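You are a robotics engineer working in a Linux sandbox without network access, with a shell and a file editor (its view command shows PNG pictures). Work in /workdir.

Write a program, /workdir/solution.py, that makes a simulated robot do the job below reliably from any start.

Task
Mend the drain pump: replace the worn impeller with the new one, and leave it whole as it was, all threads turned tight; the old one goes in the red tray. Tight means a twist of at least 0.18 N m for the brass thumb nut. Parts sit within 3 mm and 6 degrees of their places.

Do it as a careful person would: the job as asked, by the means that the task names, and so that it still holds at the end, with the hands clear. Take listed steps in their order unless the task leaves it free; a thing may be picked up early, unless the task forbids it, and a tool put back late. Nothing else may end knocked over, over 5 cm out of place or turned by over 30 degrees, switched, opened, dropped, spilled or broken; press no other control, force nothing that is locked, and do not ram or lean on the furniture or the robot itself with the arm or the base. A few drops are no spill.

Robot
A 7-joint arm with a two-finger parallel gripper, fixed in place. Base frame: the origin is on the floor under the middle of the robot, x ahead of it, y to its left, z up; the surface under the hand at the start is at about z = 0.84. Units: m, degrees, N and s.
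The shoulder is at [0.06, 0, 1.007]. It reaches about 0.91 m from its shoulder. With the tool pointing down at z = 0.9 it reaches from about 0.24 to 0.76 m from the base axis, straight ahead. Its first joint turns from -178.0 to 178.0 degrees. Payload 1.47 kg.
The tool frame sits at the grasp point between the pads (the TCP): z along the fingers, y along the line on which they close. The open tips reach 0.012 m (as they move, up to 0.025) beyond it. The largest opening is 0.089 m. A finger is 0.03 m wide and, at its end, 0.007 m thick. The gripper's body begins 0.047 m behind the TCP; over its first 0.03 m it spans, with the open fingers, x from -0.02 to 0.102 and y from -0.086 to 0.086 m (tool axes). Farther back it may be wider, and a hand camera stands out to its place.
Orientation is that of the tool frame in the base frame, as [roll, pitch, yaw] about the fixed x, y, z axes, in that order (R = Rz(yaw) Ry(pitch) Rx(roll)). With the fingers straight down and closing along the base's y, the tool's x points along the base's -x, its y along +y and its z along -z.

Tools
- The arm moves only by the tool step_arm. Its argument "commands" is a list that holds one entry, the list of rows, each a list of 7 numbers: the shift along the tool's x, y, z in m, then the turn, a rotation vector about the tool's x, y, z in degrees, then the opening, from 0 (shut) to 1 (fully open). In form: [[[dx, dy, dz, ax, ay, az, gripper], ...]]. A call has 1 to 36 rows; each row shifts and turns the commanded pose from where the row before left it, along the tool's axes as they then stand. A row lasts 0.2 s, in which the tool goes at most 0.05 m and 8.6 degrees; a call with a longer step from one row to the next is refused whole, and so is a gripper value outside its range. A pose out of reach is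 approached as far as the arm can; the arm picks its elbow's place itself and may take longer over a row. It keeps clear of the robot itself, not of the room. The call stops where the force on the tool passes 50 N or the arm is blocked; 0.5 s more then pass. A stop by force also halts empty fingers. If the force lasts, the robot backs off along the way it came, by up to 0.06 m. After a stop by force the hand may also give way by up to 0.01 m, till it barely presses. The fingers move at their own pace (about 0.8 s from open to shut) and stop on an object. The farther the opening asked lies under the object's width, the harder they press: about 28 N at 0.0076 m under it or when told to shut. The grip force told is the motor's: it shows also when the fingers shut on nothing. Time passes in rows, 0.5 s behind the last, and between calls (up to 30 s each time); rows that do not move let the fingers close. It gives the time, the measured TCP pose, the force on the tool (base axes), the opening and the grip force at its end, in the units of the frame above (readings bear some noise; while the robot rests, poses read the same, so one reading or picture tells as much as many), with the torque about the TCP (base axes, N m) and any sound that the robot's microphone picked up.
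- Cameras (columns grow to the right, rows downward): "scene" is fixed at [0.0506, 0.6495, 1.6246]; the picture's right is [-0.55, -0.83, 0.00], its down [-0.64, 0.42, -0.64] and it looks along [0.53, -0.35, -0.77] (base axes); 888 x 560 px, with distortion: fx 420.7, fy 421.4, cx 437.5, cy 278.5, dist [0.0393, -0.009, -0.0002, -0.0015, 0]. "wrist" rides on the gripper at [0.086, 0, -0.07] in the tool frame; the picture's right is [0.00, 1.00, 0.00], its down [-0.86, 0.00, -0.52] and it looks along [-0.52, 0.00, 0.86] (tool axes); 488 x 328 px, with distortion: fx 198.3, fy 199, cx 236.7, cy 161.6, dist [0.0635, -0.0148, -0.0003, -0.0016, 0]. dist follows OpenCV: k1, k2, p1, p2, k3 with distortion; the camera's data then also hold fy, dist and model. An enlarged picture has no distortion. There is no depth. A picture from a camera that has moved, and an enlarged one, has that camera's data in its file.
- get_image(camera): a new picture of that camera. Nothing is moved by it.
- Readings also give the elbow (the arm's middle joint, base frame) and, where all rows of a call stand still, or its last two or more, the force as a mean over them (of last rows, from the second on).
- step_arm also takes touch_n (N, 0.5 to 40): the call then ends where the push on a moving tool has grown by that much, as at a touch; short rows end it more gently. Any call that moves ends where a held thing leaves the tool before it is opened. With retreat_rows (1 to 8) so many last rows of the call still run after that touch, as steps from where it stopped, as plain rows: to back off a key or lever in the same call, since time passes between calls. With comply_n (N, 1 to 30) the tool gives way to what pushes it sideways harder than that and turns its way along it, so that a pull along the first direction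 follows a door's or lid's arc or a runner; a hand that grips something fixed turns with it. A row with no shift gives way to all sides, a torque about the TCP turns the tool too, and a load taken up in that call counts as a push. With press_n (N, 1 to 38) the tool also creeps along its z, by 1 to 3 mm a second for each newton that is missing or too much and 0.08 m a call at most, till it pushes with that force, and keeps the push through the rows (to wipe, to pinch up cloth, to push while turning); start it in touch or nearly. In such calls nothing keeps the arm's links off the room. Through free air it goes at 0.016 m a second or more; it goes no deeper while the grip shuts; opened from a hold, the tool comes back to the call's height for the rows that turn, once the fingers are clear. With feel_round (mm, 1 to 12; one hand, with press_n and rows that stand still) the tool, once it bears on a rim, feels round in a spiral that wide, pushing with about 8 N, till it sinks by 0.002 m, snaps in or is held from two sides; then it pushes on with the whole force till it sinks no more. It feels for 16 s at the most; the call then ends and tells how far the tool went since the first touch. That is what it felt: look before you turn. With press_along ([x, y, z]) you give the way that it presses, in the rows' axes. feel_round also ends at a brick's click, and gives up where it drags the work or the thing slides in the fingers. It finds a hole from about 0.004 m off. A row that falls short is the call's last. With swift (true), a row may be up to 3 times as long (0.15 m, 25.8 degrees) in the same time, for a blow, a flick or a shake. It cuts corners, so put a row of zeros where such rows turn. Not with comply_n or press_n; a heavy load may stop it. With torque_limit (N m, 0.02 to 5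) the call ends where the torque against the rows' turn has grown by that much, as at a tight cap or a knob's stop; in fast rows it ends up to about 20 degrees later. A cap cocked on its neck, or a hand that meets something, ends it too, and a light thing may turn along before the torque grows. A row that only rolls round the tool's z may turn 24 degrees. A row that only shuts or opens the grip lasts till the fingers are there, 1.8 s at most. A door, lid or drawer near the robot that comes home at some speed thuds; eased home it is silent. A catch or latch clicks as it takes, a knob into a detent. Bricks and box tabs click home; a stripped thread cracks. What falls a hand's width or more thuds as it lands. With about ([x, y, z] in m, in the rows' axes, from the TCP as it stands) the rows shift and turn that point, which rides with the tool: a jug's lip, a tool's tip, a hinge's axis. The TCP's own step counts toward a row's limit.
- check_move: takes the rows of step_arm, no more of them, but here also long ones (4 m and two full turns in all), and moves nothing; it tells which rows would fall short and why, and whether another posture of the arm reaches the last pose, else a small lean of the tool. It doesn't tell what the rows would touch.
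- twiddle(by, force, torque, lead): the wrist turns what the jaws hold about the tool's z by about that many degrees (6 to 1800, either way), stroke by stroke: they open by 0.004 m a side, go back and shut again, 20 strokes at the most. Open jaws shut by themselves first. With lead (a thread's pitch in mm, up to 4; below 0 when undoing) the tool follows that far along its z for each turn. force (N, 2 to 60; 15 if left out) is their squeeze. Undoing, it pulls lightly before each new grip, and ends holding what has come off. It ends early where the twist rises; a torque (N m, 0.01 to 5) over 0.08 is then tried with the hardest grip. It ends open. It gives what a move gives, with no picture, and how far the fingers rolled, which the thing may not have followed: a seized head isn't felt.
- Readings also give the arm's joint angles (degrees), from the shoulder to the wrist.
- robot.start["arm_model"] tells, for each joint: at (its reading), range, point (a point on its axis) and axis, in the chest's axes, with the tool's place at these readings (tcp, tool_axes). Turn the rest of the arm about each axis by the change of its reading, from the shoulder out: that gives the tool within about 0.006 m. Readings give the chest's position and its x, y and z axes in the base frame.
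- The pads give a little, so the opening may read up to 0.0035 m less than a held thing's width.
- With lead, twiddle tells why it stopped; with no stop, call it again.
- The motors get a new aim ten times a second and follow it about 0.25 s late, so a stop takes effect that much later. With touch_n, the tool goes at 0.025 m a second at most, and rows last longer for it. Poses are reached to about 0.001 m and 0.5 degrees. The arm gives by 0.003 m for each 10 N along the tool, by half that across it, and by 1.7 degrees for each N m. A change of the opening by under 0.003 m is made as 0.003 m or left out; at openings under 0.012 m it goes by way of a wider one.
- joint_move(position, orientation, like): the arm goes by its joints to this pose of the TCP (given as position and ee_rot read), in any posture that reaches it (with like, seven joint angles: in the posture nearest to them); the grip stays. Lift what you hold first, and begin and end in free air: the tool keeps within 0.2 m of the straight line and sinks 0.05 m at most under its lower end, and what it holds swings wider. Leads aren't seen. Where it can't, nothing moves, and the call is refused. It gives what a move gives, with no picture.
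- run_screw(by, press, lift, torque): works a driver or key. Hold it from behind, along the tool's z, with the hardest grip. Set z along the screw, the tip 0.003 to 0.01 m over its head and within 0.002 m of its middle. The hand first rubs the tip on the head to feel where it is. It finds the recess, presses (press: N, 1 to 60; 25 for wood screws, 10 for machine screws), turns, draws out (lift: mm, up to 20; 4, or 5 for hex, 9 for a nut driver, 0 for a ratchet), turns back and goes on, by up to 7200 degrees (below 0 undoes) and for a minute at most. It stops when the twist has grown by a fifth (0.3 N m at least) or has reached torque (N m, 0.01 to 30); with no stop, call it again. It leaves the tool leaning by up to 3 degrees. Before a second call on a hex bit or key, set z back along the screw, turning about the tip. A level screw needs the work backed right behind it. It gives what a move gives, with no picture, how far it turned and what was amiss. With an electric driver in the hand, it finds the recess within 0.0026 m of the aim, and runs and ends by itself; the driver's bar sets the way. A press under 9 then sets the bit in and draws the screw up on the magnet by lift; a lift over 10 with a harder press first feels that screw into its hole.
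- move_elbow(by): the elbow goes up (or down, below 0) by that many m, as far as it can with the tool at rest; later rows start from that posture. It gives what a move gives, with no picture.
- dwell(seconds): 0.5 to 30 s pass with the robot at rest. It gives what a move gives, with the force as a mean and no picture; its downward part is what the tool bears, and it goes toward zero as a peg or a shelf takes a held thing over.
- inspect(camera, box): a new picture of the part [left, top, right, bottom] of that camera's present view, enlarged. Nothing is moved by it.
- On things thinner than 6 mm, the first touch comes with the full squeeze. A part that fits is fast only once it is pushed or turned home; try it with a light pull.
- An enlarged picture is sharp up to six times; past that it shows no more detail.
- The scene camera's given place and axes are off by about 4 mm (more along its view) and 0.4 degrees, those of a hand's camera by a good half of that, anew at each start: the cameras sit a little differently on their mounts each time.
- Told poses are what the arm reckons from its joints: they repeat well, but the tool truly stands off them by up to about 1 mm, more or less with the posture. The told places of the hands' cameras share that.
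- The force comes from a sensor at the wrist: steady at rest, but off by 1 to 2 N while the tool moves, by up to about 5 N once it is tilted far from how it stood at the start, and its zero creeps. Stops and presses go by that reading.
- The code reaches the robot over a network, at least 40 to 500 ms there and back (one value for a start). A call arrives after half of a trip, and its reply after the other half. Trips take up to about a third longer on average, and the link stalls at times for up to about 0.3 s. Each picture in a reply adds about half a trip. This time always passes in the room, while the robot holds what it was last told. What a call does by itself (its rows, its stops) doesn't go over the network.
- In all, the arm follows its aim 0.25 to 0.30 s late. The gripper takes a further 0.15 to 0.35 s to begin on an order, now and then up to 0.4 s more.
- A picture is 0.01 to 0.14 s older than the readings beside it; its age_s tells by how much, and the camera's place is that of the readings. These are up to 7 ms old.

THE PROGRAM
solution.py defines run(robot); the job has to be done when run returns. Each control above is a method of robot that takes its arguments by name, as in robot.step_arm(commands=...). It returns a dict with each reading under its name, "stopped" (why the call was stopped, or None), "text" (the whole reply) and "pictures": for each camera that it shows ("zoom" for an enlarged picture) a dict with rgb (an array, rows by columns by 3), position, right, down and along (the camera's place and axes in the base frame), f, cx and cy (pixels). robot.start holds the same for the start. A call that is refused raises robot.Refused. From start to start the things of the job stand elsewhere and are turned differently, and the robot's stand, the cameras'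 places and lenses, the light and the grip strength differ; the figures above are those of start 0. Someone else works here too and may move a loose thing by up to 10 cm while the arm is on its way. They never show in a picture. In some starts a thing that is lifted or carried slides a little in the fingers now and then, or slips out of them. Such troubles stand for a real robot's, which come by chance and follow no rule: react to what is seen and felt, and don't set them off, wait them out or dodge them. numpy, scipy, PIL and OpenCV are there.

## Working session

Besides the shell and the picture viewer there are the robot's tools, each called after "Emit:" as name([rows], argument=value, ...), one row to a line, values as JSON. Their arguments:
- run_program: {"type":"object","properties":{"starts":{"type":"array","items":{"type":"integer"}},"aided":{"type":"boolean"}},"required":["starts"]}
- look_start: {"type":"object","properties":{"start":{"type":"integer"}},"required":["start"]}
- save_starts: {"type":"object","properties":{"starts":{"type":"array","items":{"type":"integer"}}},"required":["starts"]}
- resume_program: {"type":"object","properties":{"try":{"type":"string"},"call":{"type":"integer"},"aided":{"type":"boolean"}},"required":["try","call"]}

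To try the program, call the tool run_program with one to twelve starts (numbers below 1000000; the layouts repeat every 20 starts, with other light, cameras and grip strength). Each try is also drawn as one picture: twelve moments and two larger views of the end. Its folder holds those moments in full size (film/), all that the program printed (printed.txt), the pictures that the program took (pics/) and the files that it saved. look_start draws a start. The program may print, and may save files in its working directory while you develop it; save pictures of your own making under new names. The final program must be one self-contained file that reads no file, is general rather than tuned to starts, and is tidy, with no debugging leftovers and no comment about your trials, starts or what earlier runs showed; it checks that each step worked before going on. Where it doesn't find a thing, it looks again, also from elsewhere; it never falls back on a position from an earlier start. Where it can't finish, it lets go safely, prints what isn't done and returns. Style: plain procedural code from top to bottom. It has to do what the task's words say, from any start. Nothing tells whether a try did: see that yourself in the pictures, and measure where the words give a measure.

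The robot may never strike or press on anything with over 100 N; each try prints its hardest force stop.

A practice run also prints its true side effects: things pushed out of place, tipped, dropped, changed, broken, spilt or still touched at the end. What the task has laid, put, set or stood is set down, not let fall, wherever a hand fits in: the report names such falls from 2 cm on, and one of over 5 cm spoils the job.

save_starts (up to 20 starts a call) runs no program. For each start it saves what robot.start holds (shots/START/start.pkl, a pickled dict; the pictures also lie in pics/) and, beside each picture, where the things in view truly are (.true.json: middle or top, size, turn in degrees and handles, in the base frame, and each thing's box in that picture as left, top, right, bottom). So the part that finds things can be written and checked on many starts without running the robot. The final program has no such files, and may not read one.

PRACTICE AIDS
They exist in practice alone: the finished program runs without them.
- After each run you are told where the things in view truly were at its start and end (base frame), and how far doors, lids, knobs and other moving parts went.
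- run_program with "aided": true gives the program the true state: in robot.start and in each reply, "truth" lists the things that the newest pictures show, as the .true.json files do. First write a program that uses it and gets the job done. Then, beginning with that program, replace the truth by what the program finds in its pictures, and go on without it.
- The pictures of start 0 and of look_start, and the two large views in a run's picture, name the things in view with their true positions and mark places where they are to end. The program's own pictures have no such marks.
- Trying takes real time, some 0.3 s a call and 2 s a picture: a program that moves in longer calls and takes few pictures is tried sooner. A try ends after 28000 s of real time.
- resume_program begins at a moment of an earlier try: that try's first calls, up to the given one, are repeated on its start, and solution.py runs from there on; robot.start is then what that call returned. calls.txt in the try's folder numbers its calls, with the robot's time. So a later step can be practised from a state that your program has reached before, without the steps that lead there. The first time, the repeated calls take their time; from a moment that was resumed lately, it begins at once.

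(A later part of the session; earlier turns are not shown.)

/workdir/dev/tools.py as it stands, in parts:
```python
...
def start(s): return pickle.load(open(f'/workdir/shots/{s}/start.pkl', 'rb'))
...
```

```bash
cd /workdir/runs; cut -c1-260 006_start0/printed.txt | head -20; cat 006_start0/calls.txt | tail -36 | head -14; ls -la --time-style=full-iso 005_start0 006_start0 | cut -c30-100; ls -la --time-style=full-iso ../dev
```

```text
tw t 184.6 p [0.5797, 0.1224, 0.9944] [-179.4, -0.6, 173.6] F [-0.3, 0.3, 0.3] T [-0.05, -0.04, 0.0] w 0.0409 0.1 q [-6.6, 12.9, 22.4, 97.3, -5.5, 71.6, -156.5]  
     ['mean force: [-0.24, 0.15, 0.26]', 'fingers rolled: -810.0', 'strokes: 6']
       {'name': 'brass thumb nut', 'centre': [0.58, 0.218, 0.973], 'size': [0.027, 0.027, 0.02], 'yaw': -90.0, 'tilt': 0, 'foot_top_z': [0.963, 0.983]}
       {'name': 'brass thumb nut', 'centre': [0.58, 0.122, 0.977], 'size': [0.027, 0.027, 0.02], 'yaw': -7.0, 'tilt': 0, 'foot_top_z': [0.967, 0.987]}
tw t 245.4 p [0.5802, 0.1229, 1.0015] [-179.6, -0.4, 173.8] F [-0.3, 0.2, -0.2] T [-0.04, -0.04, -0.01] w 0.0268 27.7 q [-5.3, 12.5, 20.9, 96.5, -4.9, 72.3, -157.1] STOP it has come off its thread and is still held
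     ['fingers rolled: -720.0', 'strokes: 5', 'stopped: it has come off its thread and is still held']
       {'name': 'brass thumb nut', 'centre': [0.58, 0.218, 0.973], 'size': [0.027, 0.027, 0.02], 'yaw': -90.0, 'tilt': 0, 'foot_top_z': [0.963, 0.983]}
       {'name': 'brass thumb nut', 'centre': [0.58, 0.123, 0.983], 'size': [0.027, 0.027, 0.02], 'yaw': -8.0, 'tilt': 2, 'foot_top_z': [0.973, 0.994]}
up t 246.8 p [0.58, 0.123, 1.0515] [-179.6, -0.5, 173.8] F [-0.1, 0.0, -0.6] T [-0.01, -0.01, 0.01] w 0.0268 27.6 q [-5.0, 12.2, 21.1, 88.7, -4.6, 80.5, -157.3]  
       {'name': 'brass thumb nut', 'centre': [0.58, 0.218, 0.973], 'size': [0.027, 0.027, 0.02], 'yaw': -90.0, 'tilt': 0, 'foot_top_z': [0.963, 0.983]}
       {'name': 'brass thumb nut', 'centre': [0.579, 0.123, 1.034], 'size': [0.027, 0.027, 0.02], 'yaw': -8.0, 'tilt': 2, 'foot_top_z': [1.023, 1.044]}
put t 275.5 p [0.4766, 0.0474, 1.0585] [-179.9, -0.1, -115.4] F [-0.4, 0.2, -0.1] T [-0.04, -0.05, 0.0] w 0.0268 28.7 q [-30.1, 101.7, 154.2, 104.7, -86.5, 154.9, -175.2]  
       {'name': 'brass thumb nut', 'centre': [0.58, 0.218, 0.973], 'size': [0.027, 0.027, 0.02], 'yaw': -90.0, 'tilt': 0, 'foot_top_z': [0.963, 0.983]}
       {'name': 'brass thumb nut', 'centre': [0.543, -0.079, 0.854], 'size': [0.027, 0.027, 0.02], 'yaw': 37.0, 'tilt': 180, 'foot_top_z': [0.844, 0.864]}
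at nut t 280.5 p [0.4772, 0.0479, 1.0579] [-179.9, -0.1, -115.4] F [-0.3, 0.2, 0.5] T [-0.04, -0.04, 0.0] w 0.0448 0.0 q [-28.3, 102.6, 155.9, 104.7, -88.1, 156.6, -175.2]  
     ['out of reach, approached as far as the arm can: row 1 (row 1: joint 7 at its end (1 is at the shoulder); short by 0.035 m and 4.0 degrees)']
tw t 283.3 p [0.4772, 0.0479, 1.0578] [-179.9, -0.1, -115.1] F [-0.4, 0.3, 0.4] T [-0.05, -0.04, 0.0] w 0.0 20.1 q [-28.3, 102.6, 155.8, 104.7, -88.0, 156.6, -175.4] STOP the jaws are shut, and hold nothing
     ['mean force: [-0.39, 0.18, 0.38]', 'fingers rolled: 0.0', 'strokes: 0', 'stopped: the jaws are shut, and hold nothing']
       {'name': 'brass thumb nut', 'centre': [0.58, 0.218, 0.973], 'size': [0.027, 0.027, 0.02], 'yaw': -90.0, 'tilt': 0, 'foot_top_z': [0.963, 0.983]}
       {'name': 'brass thumb nut', 'centre': [0.543, -0.079, 0.854], 'size': [0.027, 0.027, 0.02], 'yaw': 37.0, 'tilt': 180, 'foot_top_z': [0.844, 0.864]}
43 83.9 s twiddle
44 84.1 s get_image
45 119.1 s twiddle
46 120.3 s dwell
47 184.6 s twiddle
48 184.8 s get_image
49 245.4 s twiddle
50 245.6 s get_image
51 246.8 s step_arm
52 246.9 s get_image
53 247.2 s inspect
54 248.1 s step_arm
55 251.9 s step_arm
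56 252.8 s step_arm


096 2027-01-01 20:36:54.830236228 +0000 .
096 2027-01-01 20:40:08.446244394 +0000 ..
844 1970-01-01 00:00:00.000000000 +0000 calls.txt
096 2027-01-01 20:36:54.814236227 +0000 film
155 1970-01-01 00:00:00.000000000 +0000 film.png
140 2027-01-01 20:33:17.276360264 +0000 n0.pkl
757 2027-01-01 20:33:17.282227052 +0000 n0_wrist.png
025 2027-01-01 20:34:50.817854120 +0000 n1.pkl
230 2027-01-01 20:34:50.822230997 +0000 n1_wrist.png
025 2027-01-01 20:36:39.220172035 +0000 n2.pkl
320 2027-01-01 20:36:39.230235570 +0000 n2_wrist.png
096 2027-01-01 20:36:39.202312732 +0000 pics
092 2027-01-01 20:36:39.234235570 +0000 printed.txt
533 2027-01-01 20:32:25.476726684 +0000 solution.py



096 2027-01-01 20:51:30.722273171 +0000 .
096 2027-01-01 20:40:08.446244394 +0000 ..
482 1970-01-01 00:00:00.000000000 +0000 calls.txt
096 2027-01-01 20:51:30.706273171 +0000 film
178 1970-01-01 00:00:00.000000000 +0000 film.png
441 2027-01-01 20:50:47.648824058 +0000 m0.pkl
563 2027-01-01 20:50:47.654271355 +0000 m0_wrist.png
140 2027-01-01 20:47:35.037667102 +0000 n1.pkl
564 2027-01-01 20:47:35.054263231 +0000 n1_wrist.png
140 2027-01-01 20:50:01.307003562 +0000 n2.pkl
909 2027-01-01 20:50:01.310269400 +0000 n2_wrist.png
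133 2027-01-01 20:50:03.526269494 +0000 n3.pkl
429 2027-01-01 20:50:03.530269494 +0000 n3_wrist.png
640 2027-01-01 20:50:04.118565043 +0000 n4.pkl
957 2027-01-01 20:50:04.122269519 +0000 n4_zoom.png
441 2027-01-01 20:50:42.679943744 +0000 n5.pkl
028 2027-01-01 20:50:42.686271145 +0000 n5_wrist.png
441 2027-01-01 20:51:20.393444979 +0000 o.pkl
361 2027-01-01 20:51:20.398272736 +0000 o_wrist.png
096 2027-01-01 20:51:20.385036683 +0000 pics
010 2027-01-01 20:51:20.398272736 +0000 printed.txt
050 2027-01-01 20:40:08.449658838 +0000 solution.py
total 20
drwxr-xr-x 2 agent agent 4096 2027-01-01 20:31:40.453496141 +0000 .
drwxr-xr-x 7 agent agent 4096 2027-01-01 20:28:53.266215916 +0000 ..
-rw-r--r-- 1 agent agent 3030 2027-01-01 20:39:44.810243397 +0000 base.py
-rw-r--r-- 1 agent agent 1020 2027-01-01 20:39:44.814243397 +0000 e1.py
-rw-r--r-- 1 agent agent 1645 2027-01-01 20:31:40.454222968 +0000 tools.py
```

View /workdir/runs/006_start0/n4_zoom.png

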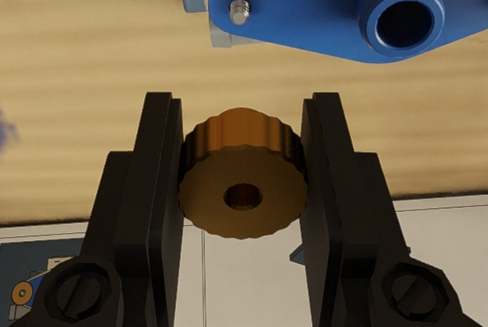

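```bash
cd /workdir && cat > dev/base.py <<'EOF'
import numpy as np, cv2, pickle
from scipy.spatial.transform import Rotation as Rot

class S: pass
st = S()

def rot_of(r):
    return Rot.from_euler('xyz', r['ee_rot'], degrees=True).as_matrix()

def Rz(a): return Rot.from_euler('z', a, degrees=True).as_matrix()

def down(yaw, tilt=0.0):
    return Rz(yaw) @ np.diag([-1., 1, -1]) @ Rot.from_euler('y', tilt, degrees=True).as_matrix()

def note(r):
    st.r = r
    st.p = np.array(r['position'], float)
    st.R = rot_of(r)
    h = np.degrees(np.arctan2(-st.R[0, 1], st.R[1, 1]))
    near = 180 + np.degrees(np.arctan2(st.p[1], st.p[0])) - r['joint angles'][6]
    st.h = near + (h - near + 180) % 360 - 180
    return r

def rows_to(p1, h1, tilt=0.0, step=0.04):
    p0, R0, h0 = st.p, st.R, st.h
    lean = Rot.from_matrix(down(h0).T @ R0).as_rotvec()
    goal = np.radians([0, tilt, 0])
    n = int(max(1, np.ceil(np.linalg.norm(p1 - p0) / step), np.ceil(np.hypot(h1 - h0, np.degrees(np.linalg.norm(goal - lean))) / 8.0)))
    rows, Ra = [], R0
    for i in range(1, n + 1):
        Rb = down(h0 + (h1 - h0) * i / n) @ Rot.from_rotvec(lean + (goal - lean) * i / n).as_matrix()
        rows.append([*(Ra.T @ (p1 - p0) / n), *np.degrees(Rot.from_matrix(Ra.T @ Rb).as_rotvec()), st.g])
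        Ra = Rb
    return [[float(v) for v in r] for r in rows]

def step(rows, **kw):
    for i in range(0, len(rows), 36):
        r = note(st.robot.step_arm(commands=[rows[i:i+36]], **kw))
        if r['stopped']: break
    return r

def move(p, h=None, tilt=0.0, step_=0.04, **kw):
    return step(rows_to(np.array(p, float), st.h if h is None else h, tilt, step_), **kw)

def keep(name, r):
    pickle.dump(r, open(name + '.pkl', 'wb'))
    for c, pic in r.get('pictures', {}).items():
        cv2.imwrite(f'{name}_{c}.png', pic['rgb'][..., ::-1])

def begin(robot):
    st.robot = robot
    note(robot.start)
    st.g = 1.0

def show(tag, r=None):
    r = r or st.r
    print(tag, 't', r.get('time'), 'p', r.get('position'), r.get('ee_rot'), 'F', r.get('wrist_force'), 'T', r.get('torque'), 'w', r.get('grip_width'), r.get('gripper_force'), 'q7', r.get('joint angles')[6], 'STOP' if r['stopped'] else '')
    extra = [l[:150] for l in r['text'].split('\n') if not l.startswith(('time','position','ee_rot','wrist_force','torque:','grip_width','gripper_force','joint','elbow','chest'))]
    if extra: print('    ', extra)

def things(names, cam='wrist', name=None, box=None):
    r = st.robot.get_image(camera=cam) if box is None else st.robot.inspect(camera=cam, box=box)
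    r['p'] = st.p; r['R'] = st.R
    if name: keep(name, r)
    for t in r.get('truth', []):
        if any(n in t['name'] for n in names): print('      ', t['name'], t.get('centre'), t.get('size'), t.get('yaw'), t.get('tilt'), t.get('foot_top_z'))
    return r

def grip(w):
    st.g = float(np.clip(w / 0.089, 0, 1))
    return step([[0, 0, 0, 0, 0, 0, st.g]])

def rpy(R): return [float(v) for v in Rot.from_matrix(R).as_euler('xyz', degrees=True)]

def tip(w): return float(np.interp(w, [0, .015, .03, .045, .06, .075, .089], [.0242, .025, .0249, .0235, .0208, .0173, .0121]))

def roll(a, dz=0.0, **kw):
    n = int(np.ceil(abs(a) / 23.5))
    return step([[0, 0, dz / n, 0, 0, a / n, st.g]] * n, **kw)

def put(xy, h, zguess, open_w, high=1.05):
    move([st.p[0], st.p[1], high])
    move([xy[0], xy[1], high], h)
    move([xy[0], xy[1], zguess + 0.008], h)
    move([xy[0], xy[1], zguess - 0.01], h, step_=0.002, touch_n=3); show('put')
    grip(open_w)
    move([xy[0], xy[1], 0.95], h)
EOF
cat > dev/e1.py <<'EOF'
def run(robot):
    begin(robot)
    r = note(robot.joint_move(position=[0.55, 0.122, 1.14], orientation=rpy(down(180)), like=[12, 10, 0, 90, 0, 90, 12])); show('jm')
    for i in range(4):
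        move([0.58, 0.122, 1.02], 180); show('m')
    for i in range(4):
        step([[0.0002, 0, 0, 0, 0, 0, 1]]); show('small')
    for i in range(2):
        step([[-0.0002, 0, 0, 0, 0, 0, 1]]); show('small')
    for i in range(2):
        step([[0, 0, 0, 0, 0, 0, 1]]); show('zero')
    grip(0.036)
    for y in (0.122, 0.218):
        move([0.58, y, 1.03], 30); show('over')
        move([0.58, y, 0.994], 30); 
        move([0.58, y, 0.994], 30); show('at nut')
        for i in range(9):
            grip(0.0); show('shut')
            roll(-320, -0.0009); show('rolled')
            z = st.p[2]
            if i >= 5:
                step([[0, 0, -0.002, 0, 0, 0, st.g]]); show('pull')
                if st.r['wrist_force'][2] > -2.5: break
                step([[0, 0, 0.002, 0, 0, 0, st.g]])
            grip(0.036)
            if i in (0, 3, 5): things(['nut'])
            roll(320); show('back')
        move(st.p + [0, 0, 0.05]); show('up')
        things(['nut'], name='n%d' % (y*1000), box=[180, 150, 300, 270])
        put([0.44 if y < 0.2 else 0.38, 0.02], 180, 0.84 + 0.03, 0.036)
        move([st.p[0], st.p[1], 1.05])
    move([0.58, 0.17, 1.06], 90)
    things(['nut', 'cover'], name='o')
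EOF
cat dev/base.py dev/e1.py > solution.py
```

```text
(no output)
```

Emit:
run_program(starts=[0], aided=true)

```text
start 0: the program ran to its end; ended at 196 s after 104 calls; force stops 0; side effects: none; picture: runs/007_start0/film.png
truly, at the start (base frame, m): new impeller middle [0.56, 0.37, 0.852], turned -70.0 degrees; red pump gasket middle [0.58, 0.17, 0.921], turned -90.0 degrees; grey pump chamber middle [0.58, 0.168, 0.937], turned -90.0 degrees; cream wear plate middle [0.58, 0.17, 0.954], turned -90.0 degrees; blue pump cover middle [0.58, 0.17, 0.97], turned -90.0 degrees; brass thumb nut middle [0.58, 0.218, 0.973], turned -90.0 degrees; brass thumb nut middle [0.58, 0.122, 0.973], turned -90.0 degrees; pump scrap top [0.543, -0.032, 0.844], turned -70.0 degrees; red tray middle [0.543, -0.032, 0.852], turned -70.0 degrees; laundry card middle [0.53, -0.36, 0.84], turned -90.0 degrees; bag sealer arm middle [0.78, -0.307, 0.999], turned to -0.0 degrees (shut 0.0, open 24.0); lid middle [0.871, -0.199, 1.019], turned 101.0 degrees; bag sealer middle [0.715, -0.335, 0.89], turned -90.0 degrees; drain pump motor middle [0.58, 0.17, 0.905], turned -90.0 degrees
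truly, at the end (base frame, m): new impeller middle [0.56, 0.37, 0.852], turned -70.0 degrees; red pump gasket middle [0.58, 0.17, 0.921], turned -90.0 degrees; grey pump chamber middle [0.58, 0.168, 0.937], turned -90.0 degrees; cream wear plate middle [0.58, 0.17, 0.954], turned -90.0 degrees; blue pump cover middle [0.58, 0.17, 0.97], turned -90.0 degrees; brass thumb nut middle [0.38, 0.02, 0.85], turned 177.0 degrees; brass thumb nut middle [0.441, 0.019, 0.85], turned 178.0 degrees; pump scrap top [0.543, -0.032, 0.844], turned -70.0 degrees; drain pump motor middle [0.58, 0.17, 0.905], turned -90.0 degrees; green spares tray middle [0.56, 0.37, 0.847], turned -90.0 degrees; red tray middle [0.543, -0.032, 0.852], turned -70.0 degrees; drain pump leaflet middle [0.905, 0.072, 0.973], turned -90.0 degrees; sponge middle [0.83, 0.35, 0.856]; press stud middle [0.68, 0.47, 0.842], turned 90.0 degrees; spray bottle trigger middle [0.95, 0.334, 1.065], turned to -0.0 degrees (shut 0.0, open 20.0); press stud middle [0.68, 0.505, 0.842], turned 90.0 degrees
truly, parts that move: bag sealer arm turns from 0 (shut) to 24 (open) degrees: -0 at the start, -0 to -0 on the way, -0 at the end; spray bottle trigger turns from 0 (shut) to 20 (open) degrees: -0 at the start, -0 to -0 on the way, -0 at the end
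186, 1.0] [179.9, 0.0, -150.2] F [-0.2, 0.1, 0.6] T [-0.01, -0.03, 0.01] w 0.036 0.1 q7 175.1 
shut t 152.5 p [0.5797, 0.2181, 0.9999] [180.0, -0.1, -150.0] F [-0.2, 0.0, 0.3] T [-0.02, -0.04, 0.01] w 0.0265 28.1 q7 174.9 
     ['mean force: [-0.06, 0.0, 0.25]']
rolled t 156.0 p [0.5798, 0.2182, 1.0011] [179.9, 0.1, 170.1] F [-0.1, 1.1, 0.4] T [-0.02, 0.05, -0.01] w 0.0265 27.5 q7 -133.3 
back t 160.8 p [0.5796, 0.2177, 1.0018] [179.7, -0.1, -150.2] F [0.1, 0.1, 0.1] T [-0.01, 0.01, 0.01] w 0.0356 0.1 q7 174.6 
shut t 162.5 p [0.5794, 0.2182, 1.0013] [179.9, -0.1, -150.2] F [-0.3, 0.3, 0.2] T [-0.03, -0.03, 0.0] w 0.0268 28.4 q7 174.6 
     ['mean force: [-0.2, 0.22, 0.13]']
rolled t 166.0 p [0.5795, 0.2185, 1.0024] [180.0, -0.1, 170.0] F [-0.1, 0.6, -2.1] T [0.01, -0.04, -0.03] w 0.0268 27.7 q7 -133.2 
pull t 166.8 p [0.5795, 0.2185, 1.0024] [180.0, -0.1, 170.0] F [0.0, 0.6, -4.7] T [0.0, -0.01, 0.03] w 0.0268 27.8 q7 -133.2 
       brass thumb nut [0.58, 0.218, 0.978] [0.027, 0.027, 0.02] 27.0 0 [0.968, 0.988]
       brass thumb nut [0.441, 0.019, 0.85] [0.027, 0.027, 0.02] 178.0 0 [0.84, 0.86]
back t 172.7 p [0.5797, 0.2177, 1.0024] [179.8, 0.0, -150.1] F [-0.4, 0.1, 0.2] T [-0.02, -0.05, 0.0] w 0.0356 0.0 q7 174.5 
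shut t 174.0 p [0.5796, 0.2182, 1.0026] [179.8, 0.0, -149.9] F [-0.3, 0.7, 0.2] T [-0.02, -0.01, 0.0] w 0.0268 27.9 q7 174.4 
     ['mean force: [-0.27, 0.46, 0.22]']
rolled t 177.5 p [0.5797, 0.2179, 1.004] [-180.0, -0.2, 170.1] F [0.2, 0.0, -0.5] T [-0.01, 0.04, -0.01] w 0.0268 27.2 q7 -134.0 
pull t 178.4 p [0.5797, 0.2179, 1.006] [-179.9, -0.2, 169.9] F [-0.1, 0.1, -0.3] T [-0.03, -0.01, 0.0] w 0.0268 27.9 q7 -133.8 
up t 179.4 p [0.5789, 0.218, 1.0562] [179.9, 0.0, 169.8] F [-0.1, 0.2, -0.3] T [-0.04, 0.0, 0.0] w 0.0268 28.2 q7 -134.7 
       brass thumb nut [0.58, 0.218, 1.032] [0.027, 0.027, 0.02] -13.0 0 [1.022, 1.042]
       brass thumb nut [0.441, 0.019, 0.85] [0.027, 0.027, 0.02] 178.0 0 [0.84, 0.86]
put t 188.8 p [0.3805, 0.02, 0.8748] [179.9, 0.1, 0.0] F [-0.3, 0.1, 0.9] T [-0.06, -0.01, 0.01] w 0.0268 27.9 q7 -26.2 STOP
     ["stopped in row 4: the force on the tool changed by as much as was asked; the commanded pose now lies on the row's line, as far along as the tool got"]
       blue pump cover [0.58, 0.17, 0.97] [0.117, 0.054, 0.026] -90.0 0 [0.957, 0.983]
       brass thumb nut [0.38, 0.02, 0.85] [0.027, 0.027, 0.02] 177.0 0 [0.84, 0.86]
       brass thumb nut [0.441, 0.019, 0.85] [0.027, 0.027, 0.02] 178.0 0 [0.84, 0.86]
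```

```bash
cd /workdir/runs; cut -c1-200 007_start0/printed.txt | head -70
```

```text
jm t 3.6 p [0.5497, 0.1225, 1.1401] [-180.0, -0.2, 0.2] F [0.0, -0.1, -0.3] T [0.02, 0.01, 0.0] w 0.0887 0.0 q7 14.0 
m t 5.0 p [0.5804, 0.1212, 1.0206] [179.9, 0.1, 0.1] F [0.3, 0.4, 0.6] T [-0.06, 0.05, 0.0] w 0.0887 0.1 q7 13.3 
m t 6.0 p [0.5797, 0.1225, 1.0193] [179.9, 0.2, -0.4] F [-0.1, -0.1, -0.1] T [0.01, -0.01, 0.01] w 0.0887 0.1 q7 14.0 
m t 6.8 p [0.5798, 0.1213, 1.0202] [-179.7, -0.1, 0.1] F [-0.1, -0.2, 0.1] T [0.02, -0.01, 0.0] w 0.0887 0.1 q7 13.1 
m t 7.8 p [0.5802, 0.1221, 1.0201] [179.9, 0.2, 0.1] F [-0.1, 0.0, 0.0] T [-0.01, -0.01, 0.0] w 0.0887 0.1 q7 13.4 
small t 8.6 p [0.5802, 0.122, 1.02] [179.9, 0.2, 0.1] F [0.0, 0.1, -0.2] T [-0.02, 0.0, 0.0] w 0.0887 0.1 q7 13.4 
small t 9.5 p [0.5802, 0.122, 1.02] [179.9, 0.2, 0.1] F [-0.1, 0.1, -0.1] T [-0.03, 0.0, 0.0] w 0.0887 0.0 q7 13.4 
small t 10.4 p [0.5802, 0.122, 1.02] [179.9, 0.2, 0.1] F [0.0, 0.0, -0.2] T [0.0, 0.01, 0.0] w 0.0887 0.1 q7 13.4 
small t 11.3 p [0.5802, 0.122, 1.02] [179.9, 0.2, 0.1] F [-0.1, 0.0, -0.2] T [-0.01, -0.01, 0.0] w 0.0887 0.0 q7 13.4 
small t 12.2 p [0.5802, 0.122, 1.02] [179.9, 0.2, 0.1] F [0.0, 0.1, 0.0] T [-0.02, 0.0, 0.0] w 0.0887 0.1 q7 13.4 
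small t 13.1 p [0.5802, 0.122, 1.02] [179.9, 0.2, 0.1] F [0.0, 0.1, -0.1] T [-0.02, 0.01, 0.0] w 0.0887 0.1 q7 13.4 
zero t 13.9 p [0.5802, 0.122, 1.02] [179.9, 0.2, 0.1] F [0.0, 0.1, 0.0] T [-0.03, -0.01, 0.0] w 0.0887 0.1 q7 13.4 
     ['mean force: [-0.07, 0.05, -0.11]']
zero t 14.8 p [0.5802, 0.122, 1.02] [179.9, 0.2, 0.1] F [-0.1, 0.1, -0.1] T [-0.02, -0.01, 0.0] w 0.0887 0.0 q7 13.4 
     ['mean force: [-0.08, 0.07, -0.12]']
over t 21.0 p [0.5805, 0.1222, 1.0293] [-179.9, 0.2, -150.2] F [-0.1, 0.0, 0.1] T [0.0, -0.02, 0.01] w 0.036 0.1 q7 162.2 
at nut t 22.9 p [0.5804, 0.122, 0.9949] [-179.9, 0.2, -150.0] F [0.0, -0.1, 0.0] T [0.01, 0.01, 0.0] w 0.036 0.1 q7 161.9 
shut t 24.2 p [0.5801, 0.1224, 0.9949] [179.6, -0.1, -150.0] F [-1.3, 0.4, 0.4] T [0.08, 0.09, -0.12] w 0.0268 28.2 q7 161.6 
     ['mean force: [-0.76, 0.34, 0.17]']
rolled t 27.7 p [0.5801, 0.1222, 0.9957] [180.0, 0.0, 170.3] F [-2.9, 1.6, 0.5] T [0.0, 0.01, -0.02] w 0.0268 27.6 q7 -154.4 
       brass thumb nut [0.58, 0.218, 0.973] [0.027, 0.027, 0.02] -90.0 0 [0.963, 0.983]
       brass thumb nut [0.58, 0.122, 0.974] [0.027, 0.027, 0.02] -130.0 0 [0.964, 0.984]
back t 32.7 p [0.5805, 0.1217, 0.9961] [179.8, 0.0, -149.9] F [0.6, -0.1, -0.2] T [0.0, 0.07, 0.0] w 0.036 0.1 q7 161.7 
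shut t 34.0 p [0.5796, 0.1221, 0.9958] [179.8, 0.0, -149.8] F [-1.3, 2.1, 0.3] T [0.04, 0.05, 0.03] w 0.0265 27.9 q7 161.8 
     ['mean force: [-0.78, 1.03, 0.26]']
rolled t 37.5 p [0.58, 0.1225, 0.9966] [180.0, -0.4, 170.4] F [-2.5, 1.7, -0.8] T [0.01, -0.06, -0.02] w 0.0265 28.1 q7 -155.0 
back t 42.4 p [0.5802, 0.1219, 0.9975] [179.9, -0.1, -150.1] F [0.1, 0.0, 0.0] T [0.01, 0.02, 0.0] w 0.0356 0.1 q7 161.7 
shut t 43.7 p [0.5802, 0.1225, 0.9976] [179.8, -0.1, -149.9] F [-1.3, 1.4, 0.3] T [0.04, 0.02, 0.01] w 0.0268 27.3 q7 161.5 
     ['mean force: [-0.64, 0.6, 0.13]']
rolled t 47.2 p [0.5803, 0.1224, 0.9984] [-179.8, -0.4, 170.4] F [-3.0, 1.4, 0.9] T [-0.02, 0.02, -0.02] w 0.0265 27.6 q7 -154.6 
back t 52.3 p [0.5801, 0.1215, 0.9986] [-179.9, 0.0, -150.0] F [0.1, 0.0, 0.0] T [-0.01, 0.02, 0.0] w 0.0356 0.1 q7 162.0 
shut t 53.6 p [0.58, 0.1223, 0.9989] [180.0, 0.0, -149.9] F [-0.9, 1.5, 0.1] T [0.0, 0.02, -0.01] w 0.0268 28.4 q7 161.9 
     ['mean force: [-0.53, 0.6, 0.04]']
rolled t 57.1 p [0.5801, 0.1221, 0.9996] [180.0, -0.1, 170.5] F [-3.0, 1.5, 0.6] T [0.01, 0.0, -0.01] w 0.0268 28.1 q7 -154.6 
       brass thumb nut [0.58, 0.218, 0.973] [0.027, 0.027, 0.02] -90.0 0 [0.963, 0.983]
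       brass thumb nut [0.58, 0.122, 0.976] [0.027, 0.027, 0.02] 110.0 0 [0.966, 0.986]
back t 62.1 p [0.5802, 0.1218, 0.9997] [179.9, 0.1, -150.0] F [0.1, 0.1, -0.2] T [-0.02, 0.02, 0.01] w 0.036 0.0 q7 161.2 
shut t 63.5 p [0.58, 0.1221, 0.9999] [179.9, 0.1, -149.8] F [-0.8, 1.3, 0.3] T [0.03, 0.02, 0.0] w 0.0265 27.6 q7 161.1 
     ['mean force: [-0.43, 0.59, 0.16]']
rolled t 67.0 p [0.5798, 0.1223, 1.001] [-180.0, -0.3, 170.1] F [-2.2, 1.4, 0.1] T [0.01, -0.02, -0.02] w 0.0265 27.7 q7 -154.8 
back t 72.0 p [0.58, 0.1215, 1.0011] [-179.9, 0.0, -150.1] F [-0.1, 0.0, 0.0] T [-0.01, -0.01, 0.0] w 0.0356 0.1 q7 161.8 
shut t 73.2 p [0.5798, 0.122, 1.0012] [180.0, 0.0, -150.0] F [-1.0, 1.1, 0.3] T [0.0, 0.01, -0.01] w 0.0268 27.8 q7 161.7 
     ['mean force: [-0.47, 0.52, 0.11]']
rolled t 76.8 p [0.58, 0.1223, 1.0021] [180.0, -0.2, 170.3] F [-2.4, 1.6, 0.3] T [0.01, -0.04, -0.02] w 0.0268 28.1 q7 -154.7 
pull t 77.7 p [0.58, 0.1223, 1.0021] [180.0, -0.3, 170.2] F [-1.8, 2.0, -3.7] T [0.03, -0.03, 0.04] w 0.0268 27.9 q7 -154.6 
       brass thumb nut [0.58, 0.218, 0.973] [0.027, 0.027, 0.02] -90.0 0 [0.963, 0.983]
       brass thumb nut [0.58, 0.122, 0.978] [0.027, 0.027, 0.02] 28.0 0 [0.968, 0.988]
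back t 83.6 p [0.5806, 0.1218, 1.003] [179.9, -0.2, -150.1] F [0.2, 0.3, 0.6] T [-0.03, 0.03, 0.01] w 0.0356 0.0 q7 162.0 
shut t 85.1 p [0.5803, 0.1223, 1.0028] [179.8, -0.1, -149.9] F [-1.1, 1.7, 0.5] T [0.0, 0.04, 0.01] w 0.0268 28.1 q7 161.8 
     ['mean force: [-0.56, 0.77, 0.34]']
rolled t 88.7 p [0.5804, 0.122, 1.0037] [-179.9, -0.1, 170.3] F [-0.2, 0.6, 0.2] T [-0.01, -0.01, 0.0] w 0.0268 27.6 q7 -154.5 
pull t 89.6 p [0.5804, 0.1217, 1.0065] [-179.9, -0.1, 170.2] F [0.0, 0.2, -0.3] T [-0.03, 0.0, 0.0] w 0.0268 28.1 q7 -154.4 
up t 90.8 p [0.5805, 0.1217, 1.0566] [-179.9, -0.1, 170.3] F [-0.2, 0.1, -0.6] T [-0.02, -0.01, 0.0] w 0.0268 28.2 q7 -154.7 
       brass thumb nut [0.58, 0.218, 0.973] [0.027, 0.027, 0.02] -90.0 0 [0.963, 0.983]
       brass thumb nut [0.58, 0.121, 1.032] [0.027, 0.027, 0.02] -11.0 0 [1.022, 1.042]
put t 101.1 p [0.4406, 0.0195, 0.8748] [179.9, -0.1, 0.0] F [-0.2, 0.2, 0.4] T [-0.03, 0.0, 0.01] w 0.0268 27.7 q7 1.0 STOP
     ["stopped in row 4: the force on the tool changed by as much as was asked; the commanded pose now lies on the row's line, as far along as the tool got"]
over t 110.2 p [0.5801, 0.2179, 1.0296] [-179.8, -0.2, -150.0] F [-0.3, 0.3, 0.0] T [-0.05, -0.04, 0.0] w 0.036 0.1 q7 175.3 
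at nut t 112.1 p [0.5796, 0.2182, 0.9947] [-179.8, -0.1, -150.0] F [0.0, 0.2, 0.1] T [-0.03, 0.02, 0.01] w 0.036 0.0 q7 175.5 
shut t 113.6 p [0.5796, 0.2183, 0.9947] [-179.8, -0.1, -150.0] F [-0.3, 0.4, 0.1] T [0.0, 0.01, 0.01] w 0.0268 28.6 q7 175.5 
     ['mean force: [-0.19, 0.29, 0.17]']
rolled t 117.1 p [0.5796, 0.2183, 0.9955] [180.0, 0.1, 170.0] F [-0.2, 0.4, 0.3] T [-0.04, -0.02, 0.03] w 0.0268 28.2 q7 -132.4 
       brass thumb nut [0.58, 0.218, 0.974] [0.027, 0.027, 0.02] -130.0 0 [0.964, 0.984]
       brass thumb nut [0.441, 0.019, 0.85] [0.027, 0.027, 0.02] 178.0 0 [0.84, 0.86]
back t 122.1 p [0.5791, 0.2177, 0.9956] [179.9, 0.0, -150.3] F [-0.2, 0.3, 0.2] T [-0.05, -0.02, 0.01] w 0.036 0.2 q7 174.9 
shut t 123.5 p [0.5791, 0.2178, 0.9958] [179.9, 0.0, -150.1] F [-0.1, 0.1, 0.2] T [0.02, 0.0, 0.01] w 0.0265 28.0 q7 174.7 
     ['mean force: [-0.05, 0.07, 0.24]']
rolled t 127.0 p [0.5795, 0.2182, 0.9969] [179.9, 0.1, 170.0] F [-0.5, 0.6, 0.2] T [-0.04, -0.05, 0.03] w 0.0265 28.1 q7 -132.5 
back t 131.8 p [0.5796, 0.218, 0.9974] [-180.0, -0.1, -150.3] F [-0.2, 0.0, 0.0] T [0.0, -0.02, 0.01] w 0.0356 0.1 q7 175.1 
shut t 133.3 p [0.5797, 0.2181, 0.9976] [180.0, -0.1, -150.1] F [-0.2, 0.5, 0.5] T [-0.01, 0.01, 0.0] w 0.0268 28.0 q7 175.0 
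```

```bash
cd /workdir && cat > dev/e1.py <<'EOF'
def run(robot):
    begin(robot)
    t = {x['name']: x for x in robot.start['truth']}
    c = np.array(t['red pump gasket']['centre']); h = t['red pump gasket']['yaw'] + 90
    az = np.degrees(np.arctan2(c[1], c[0]))
    def P(x, y, z): return np.array([c[0], c[1], z]) + Rz(h) @ [x, y, 0]
    r = note(robot.joint_move(position=list(P(-0.05, 0, 1.16)), orientation=rpy(down(h + 180)), like=[az, 10, 0, 90, 0, 90, az - h])); show('jm')
    things([], name='v0')
    move(P(0, 0, 1.05), h + 90)
    things([], name='v1', box=[147, 85, 327, 235])
    move(P(0, 0, 1.05), h + 270)
    things([], name='v2', box=[147, 85, 327, 235])
    rng = np.random.default_rng(0)
    p0 = st.p.copy(); R0 = st.R.copy(); cum = np.zeros(3)
    for i in range(24):
        d = rng.normal(size=3); d *= [0.005, 0.002, 0.001, 0.0005][i // 6] / np.linalg.norm(d)
        cum += d
        step([[*d, 0, 0, 0, 1]])
        print(np.round(d * 1000, 2), 'err', np.round((R0.T @ (st.p - p0) - cum) * 1000, 2), st.r['ee_rot'], st.r['joint angles'])
    for i in range(8):
        d = np.array([0.0003, 0, 0]); cum += d
        step([[*d, 0, 0, 0, 1]])
        print(np.round(d * 1000, 2), 'err', np.round((R0.T @ (st.p - p0) - cum) * 1000, 2), st.r['ee_rot'], st.r['joint angles'])
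    for i in range(6):
        d = np.array([0.0, 0, 0.0004 * (-1) ** (i // 2)]); cum += d * 10
        step([[*d, 0, 0, 0, 1]] * 10)
        print(np.round(d * 1000, 2), 'err', np.round((R0.T @ (st.p - p0) - cum) * 1000, 2), st.r['ee_rot'], st.r['joint angles'])
EOF
cat dev/base.py dev/e1.py > solution.py
```

```text
(no output)
```

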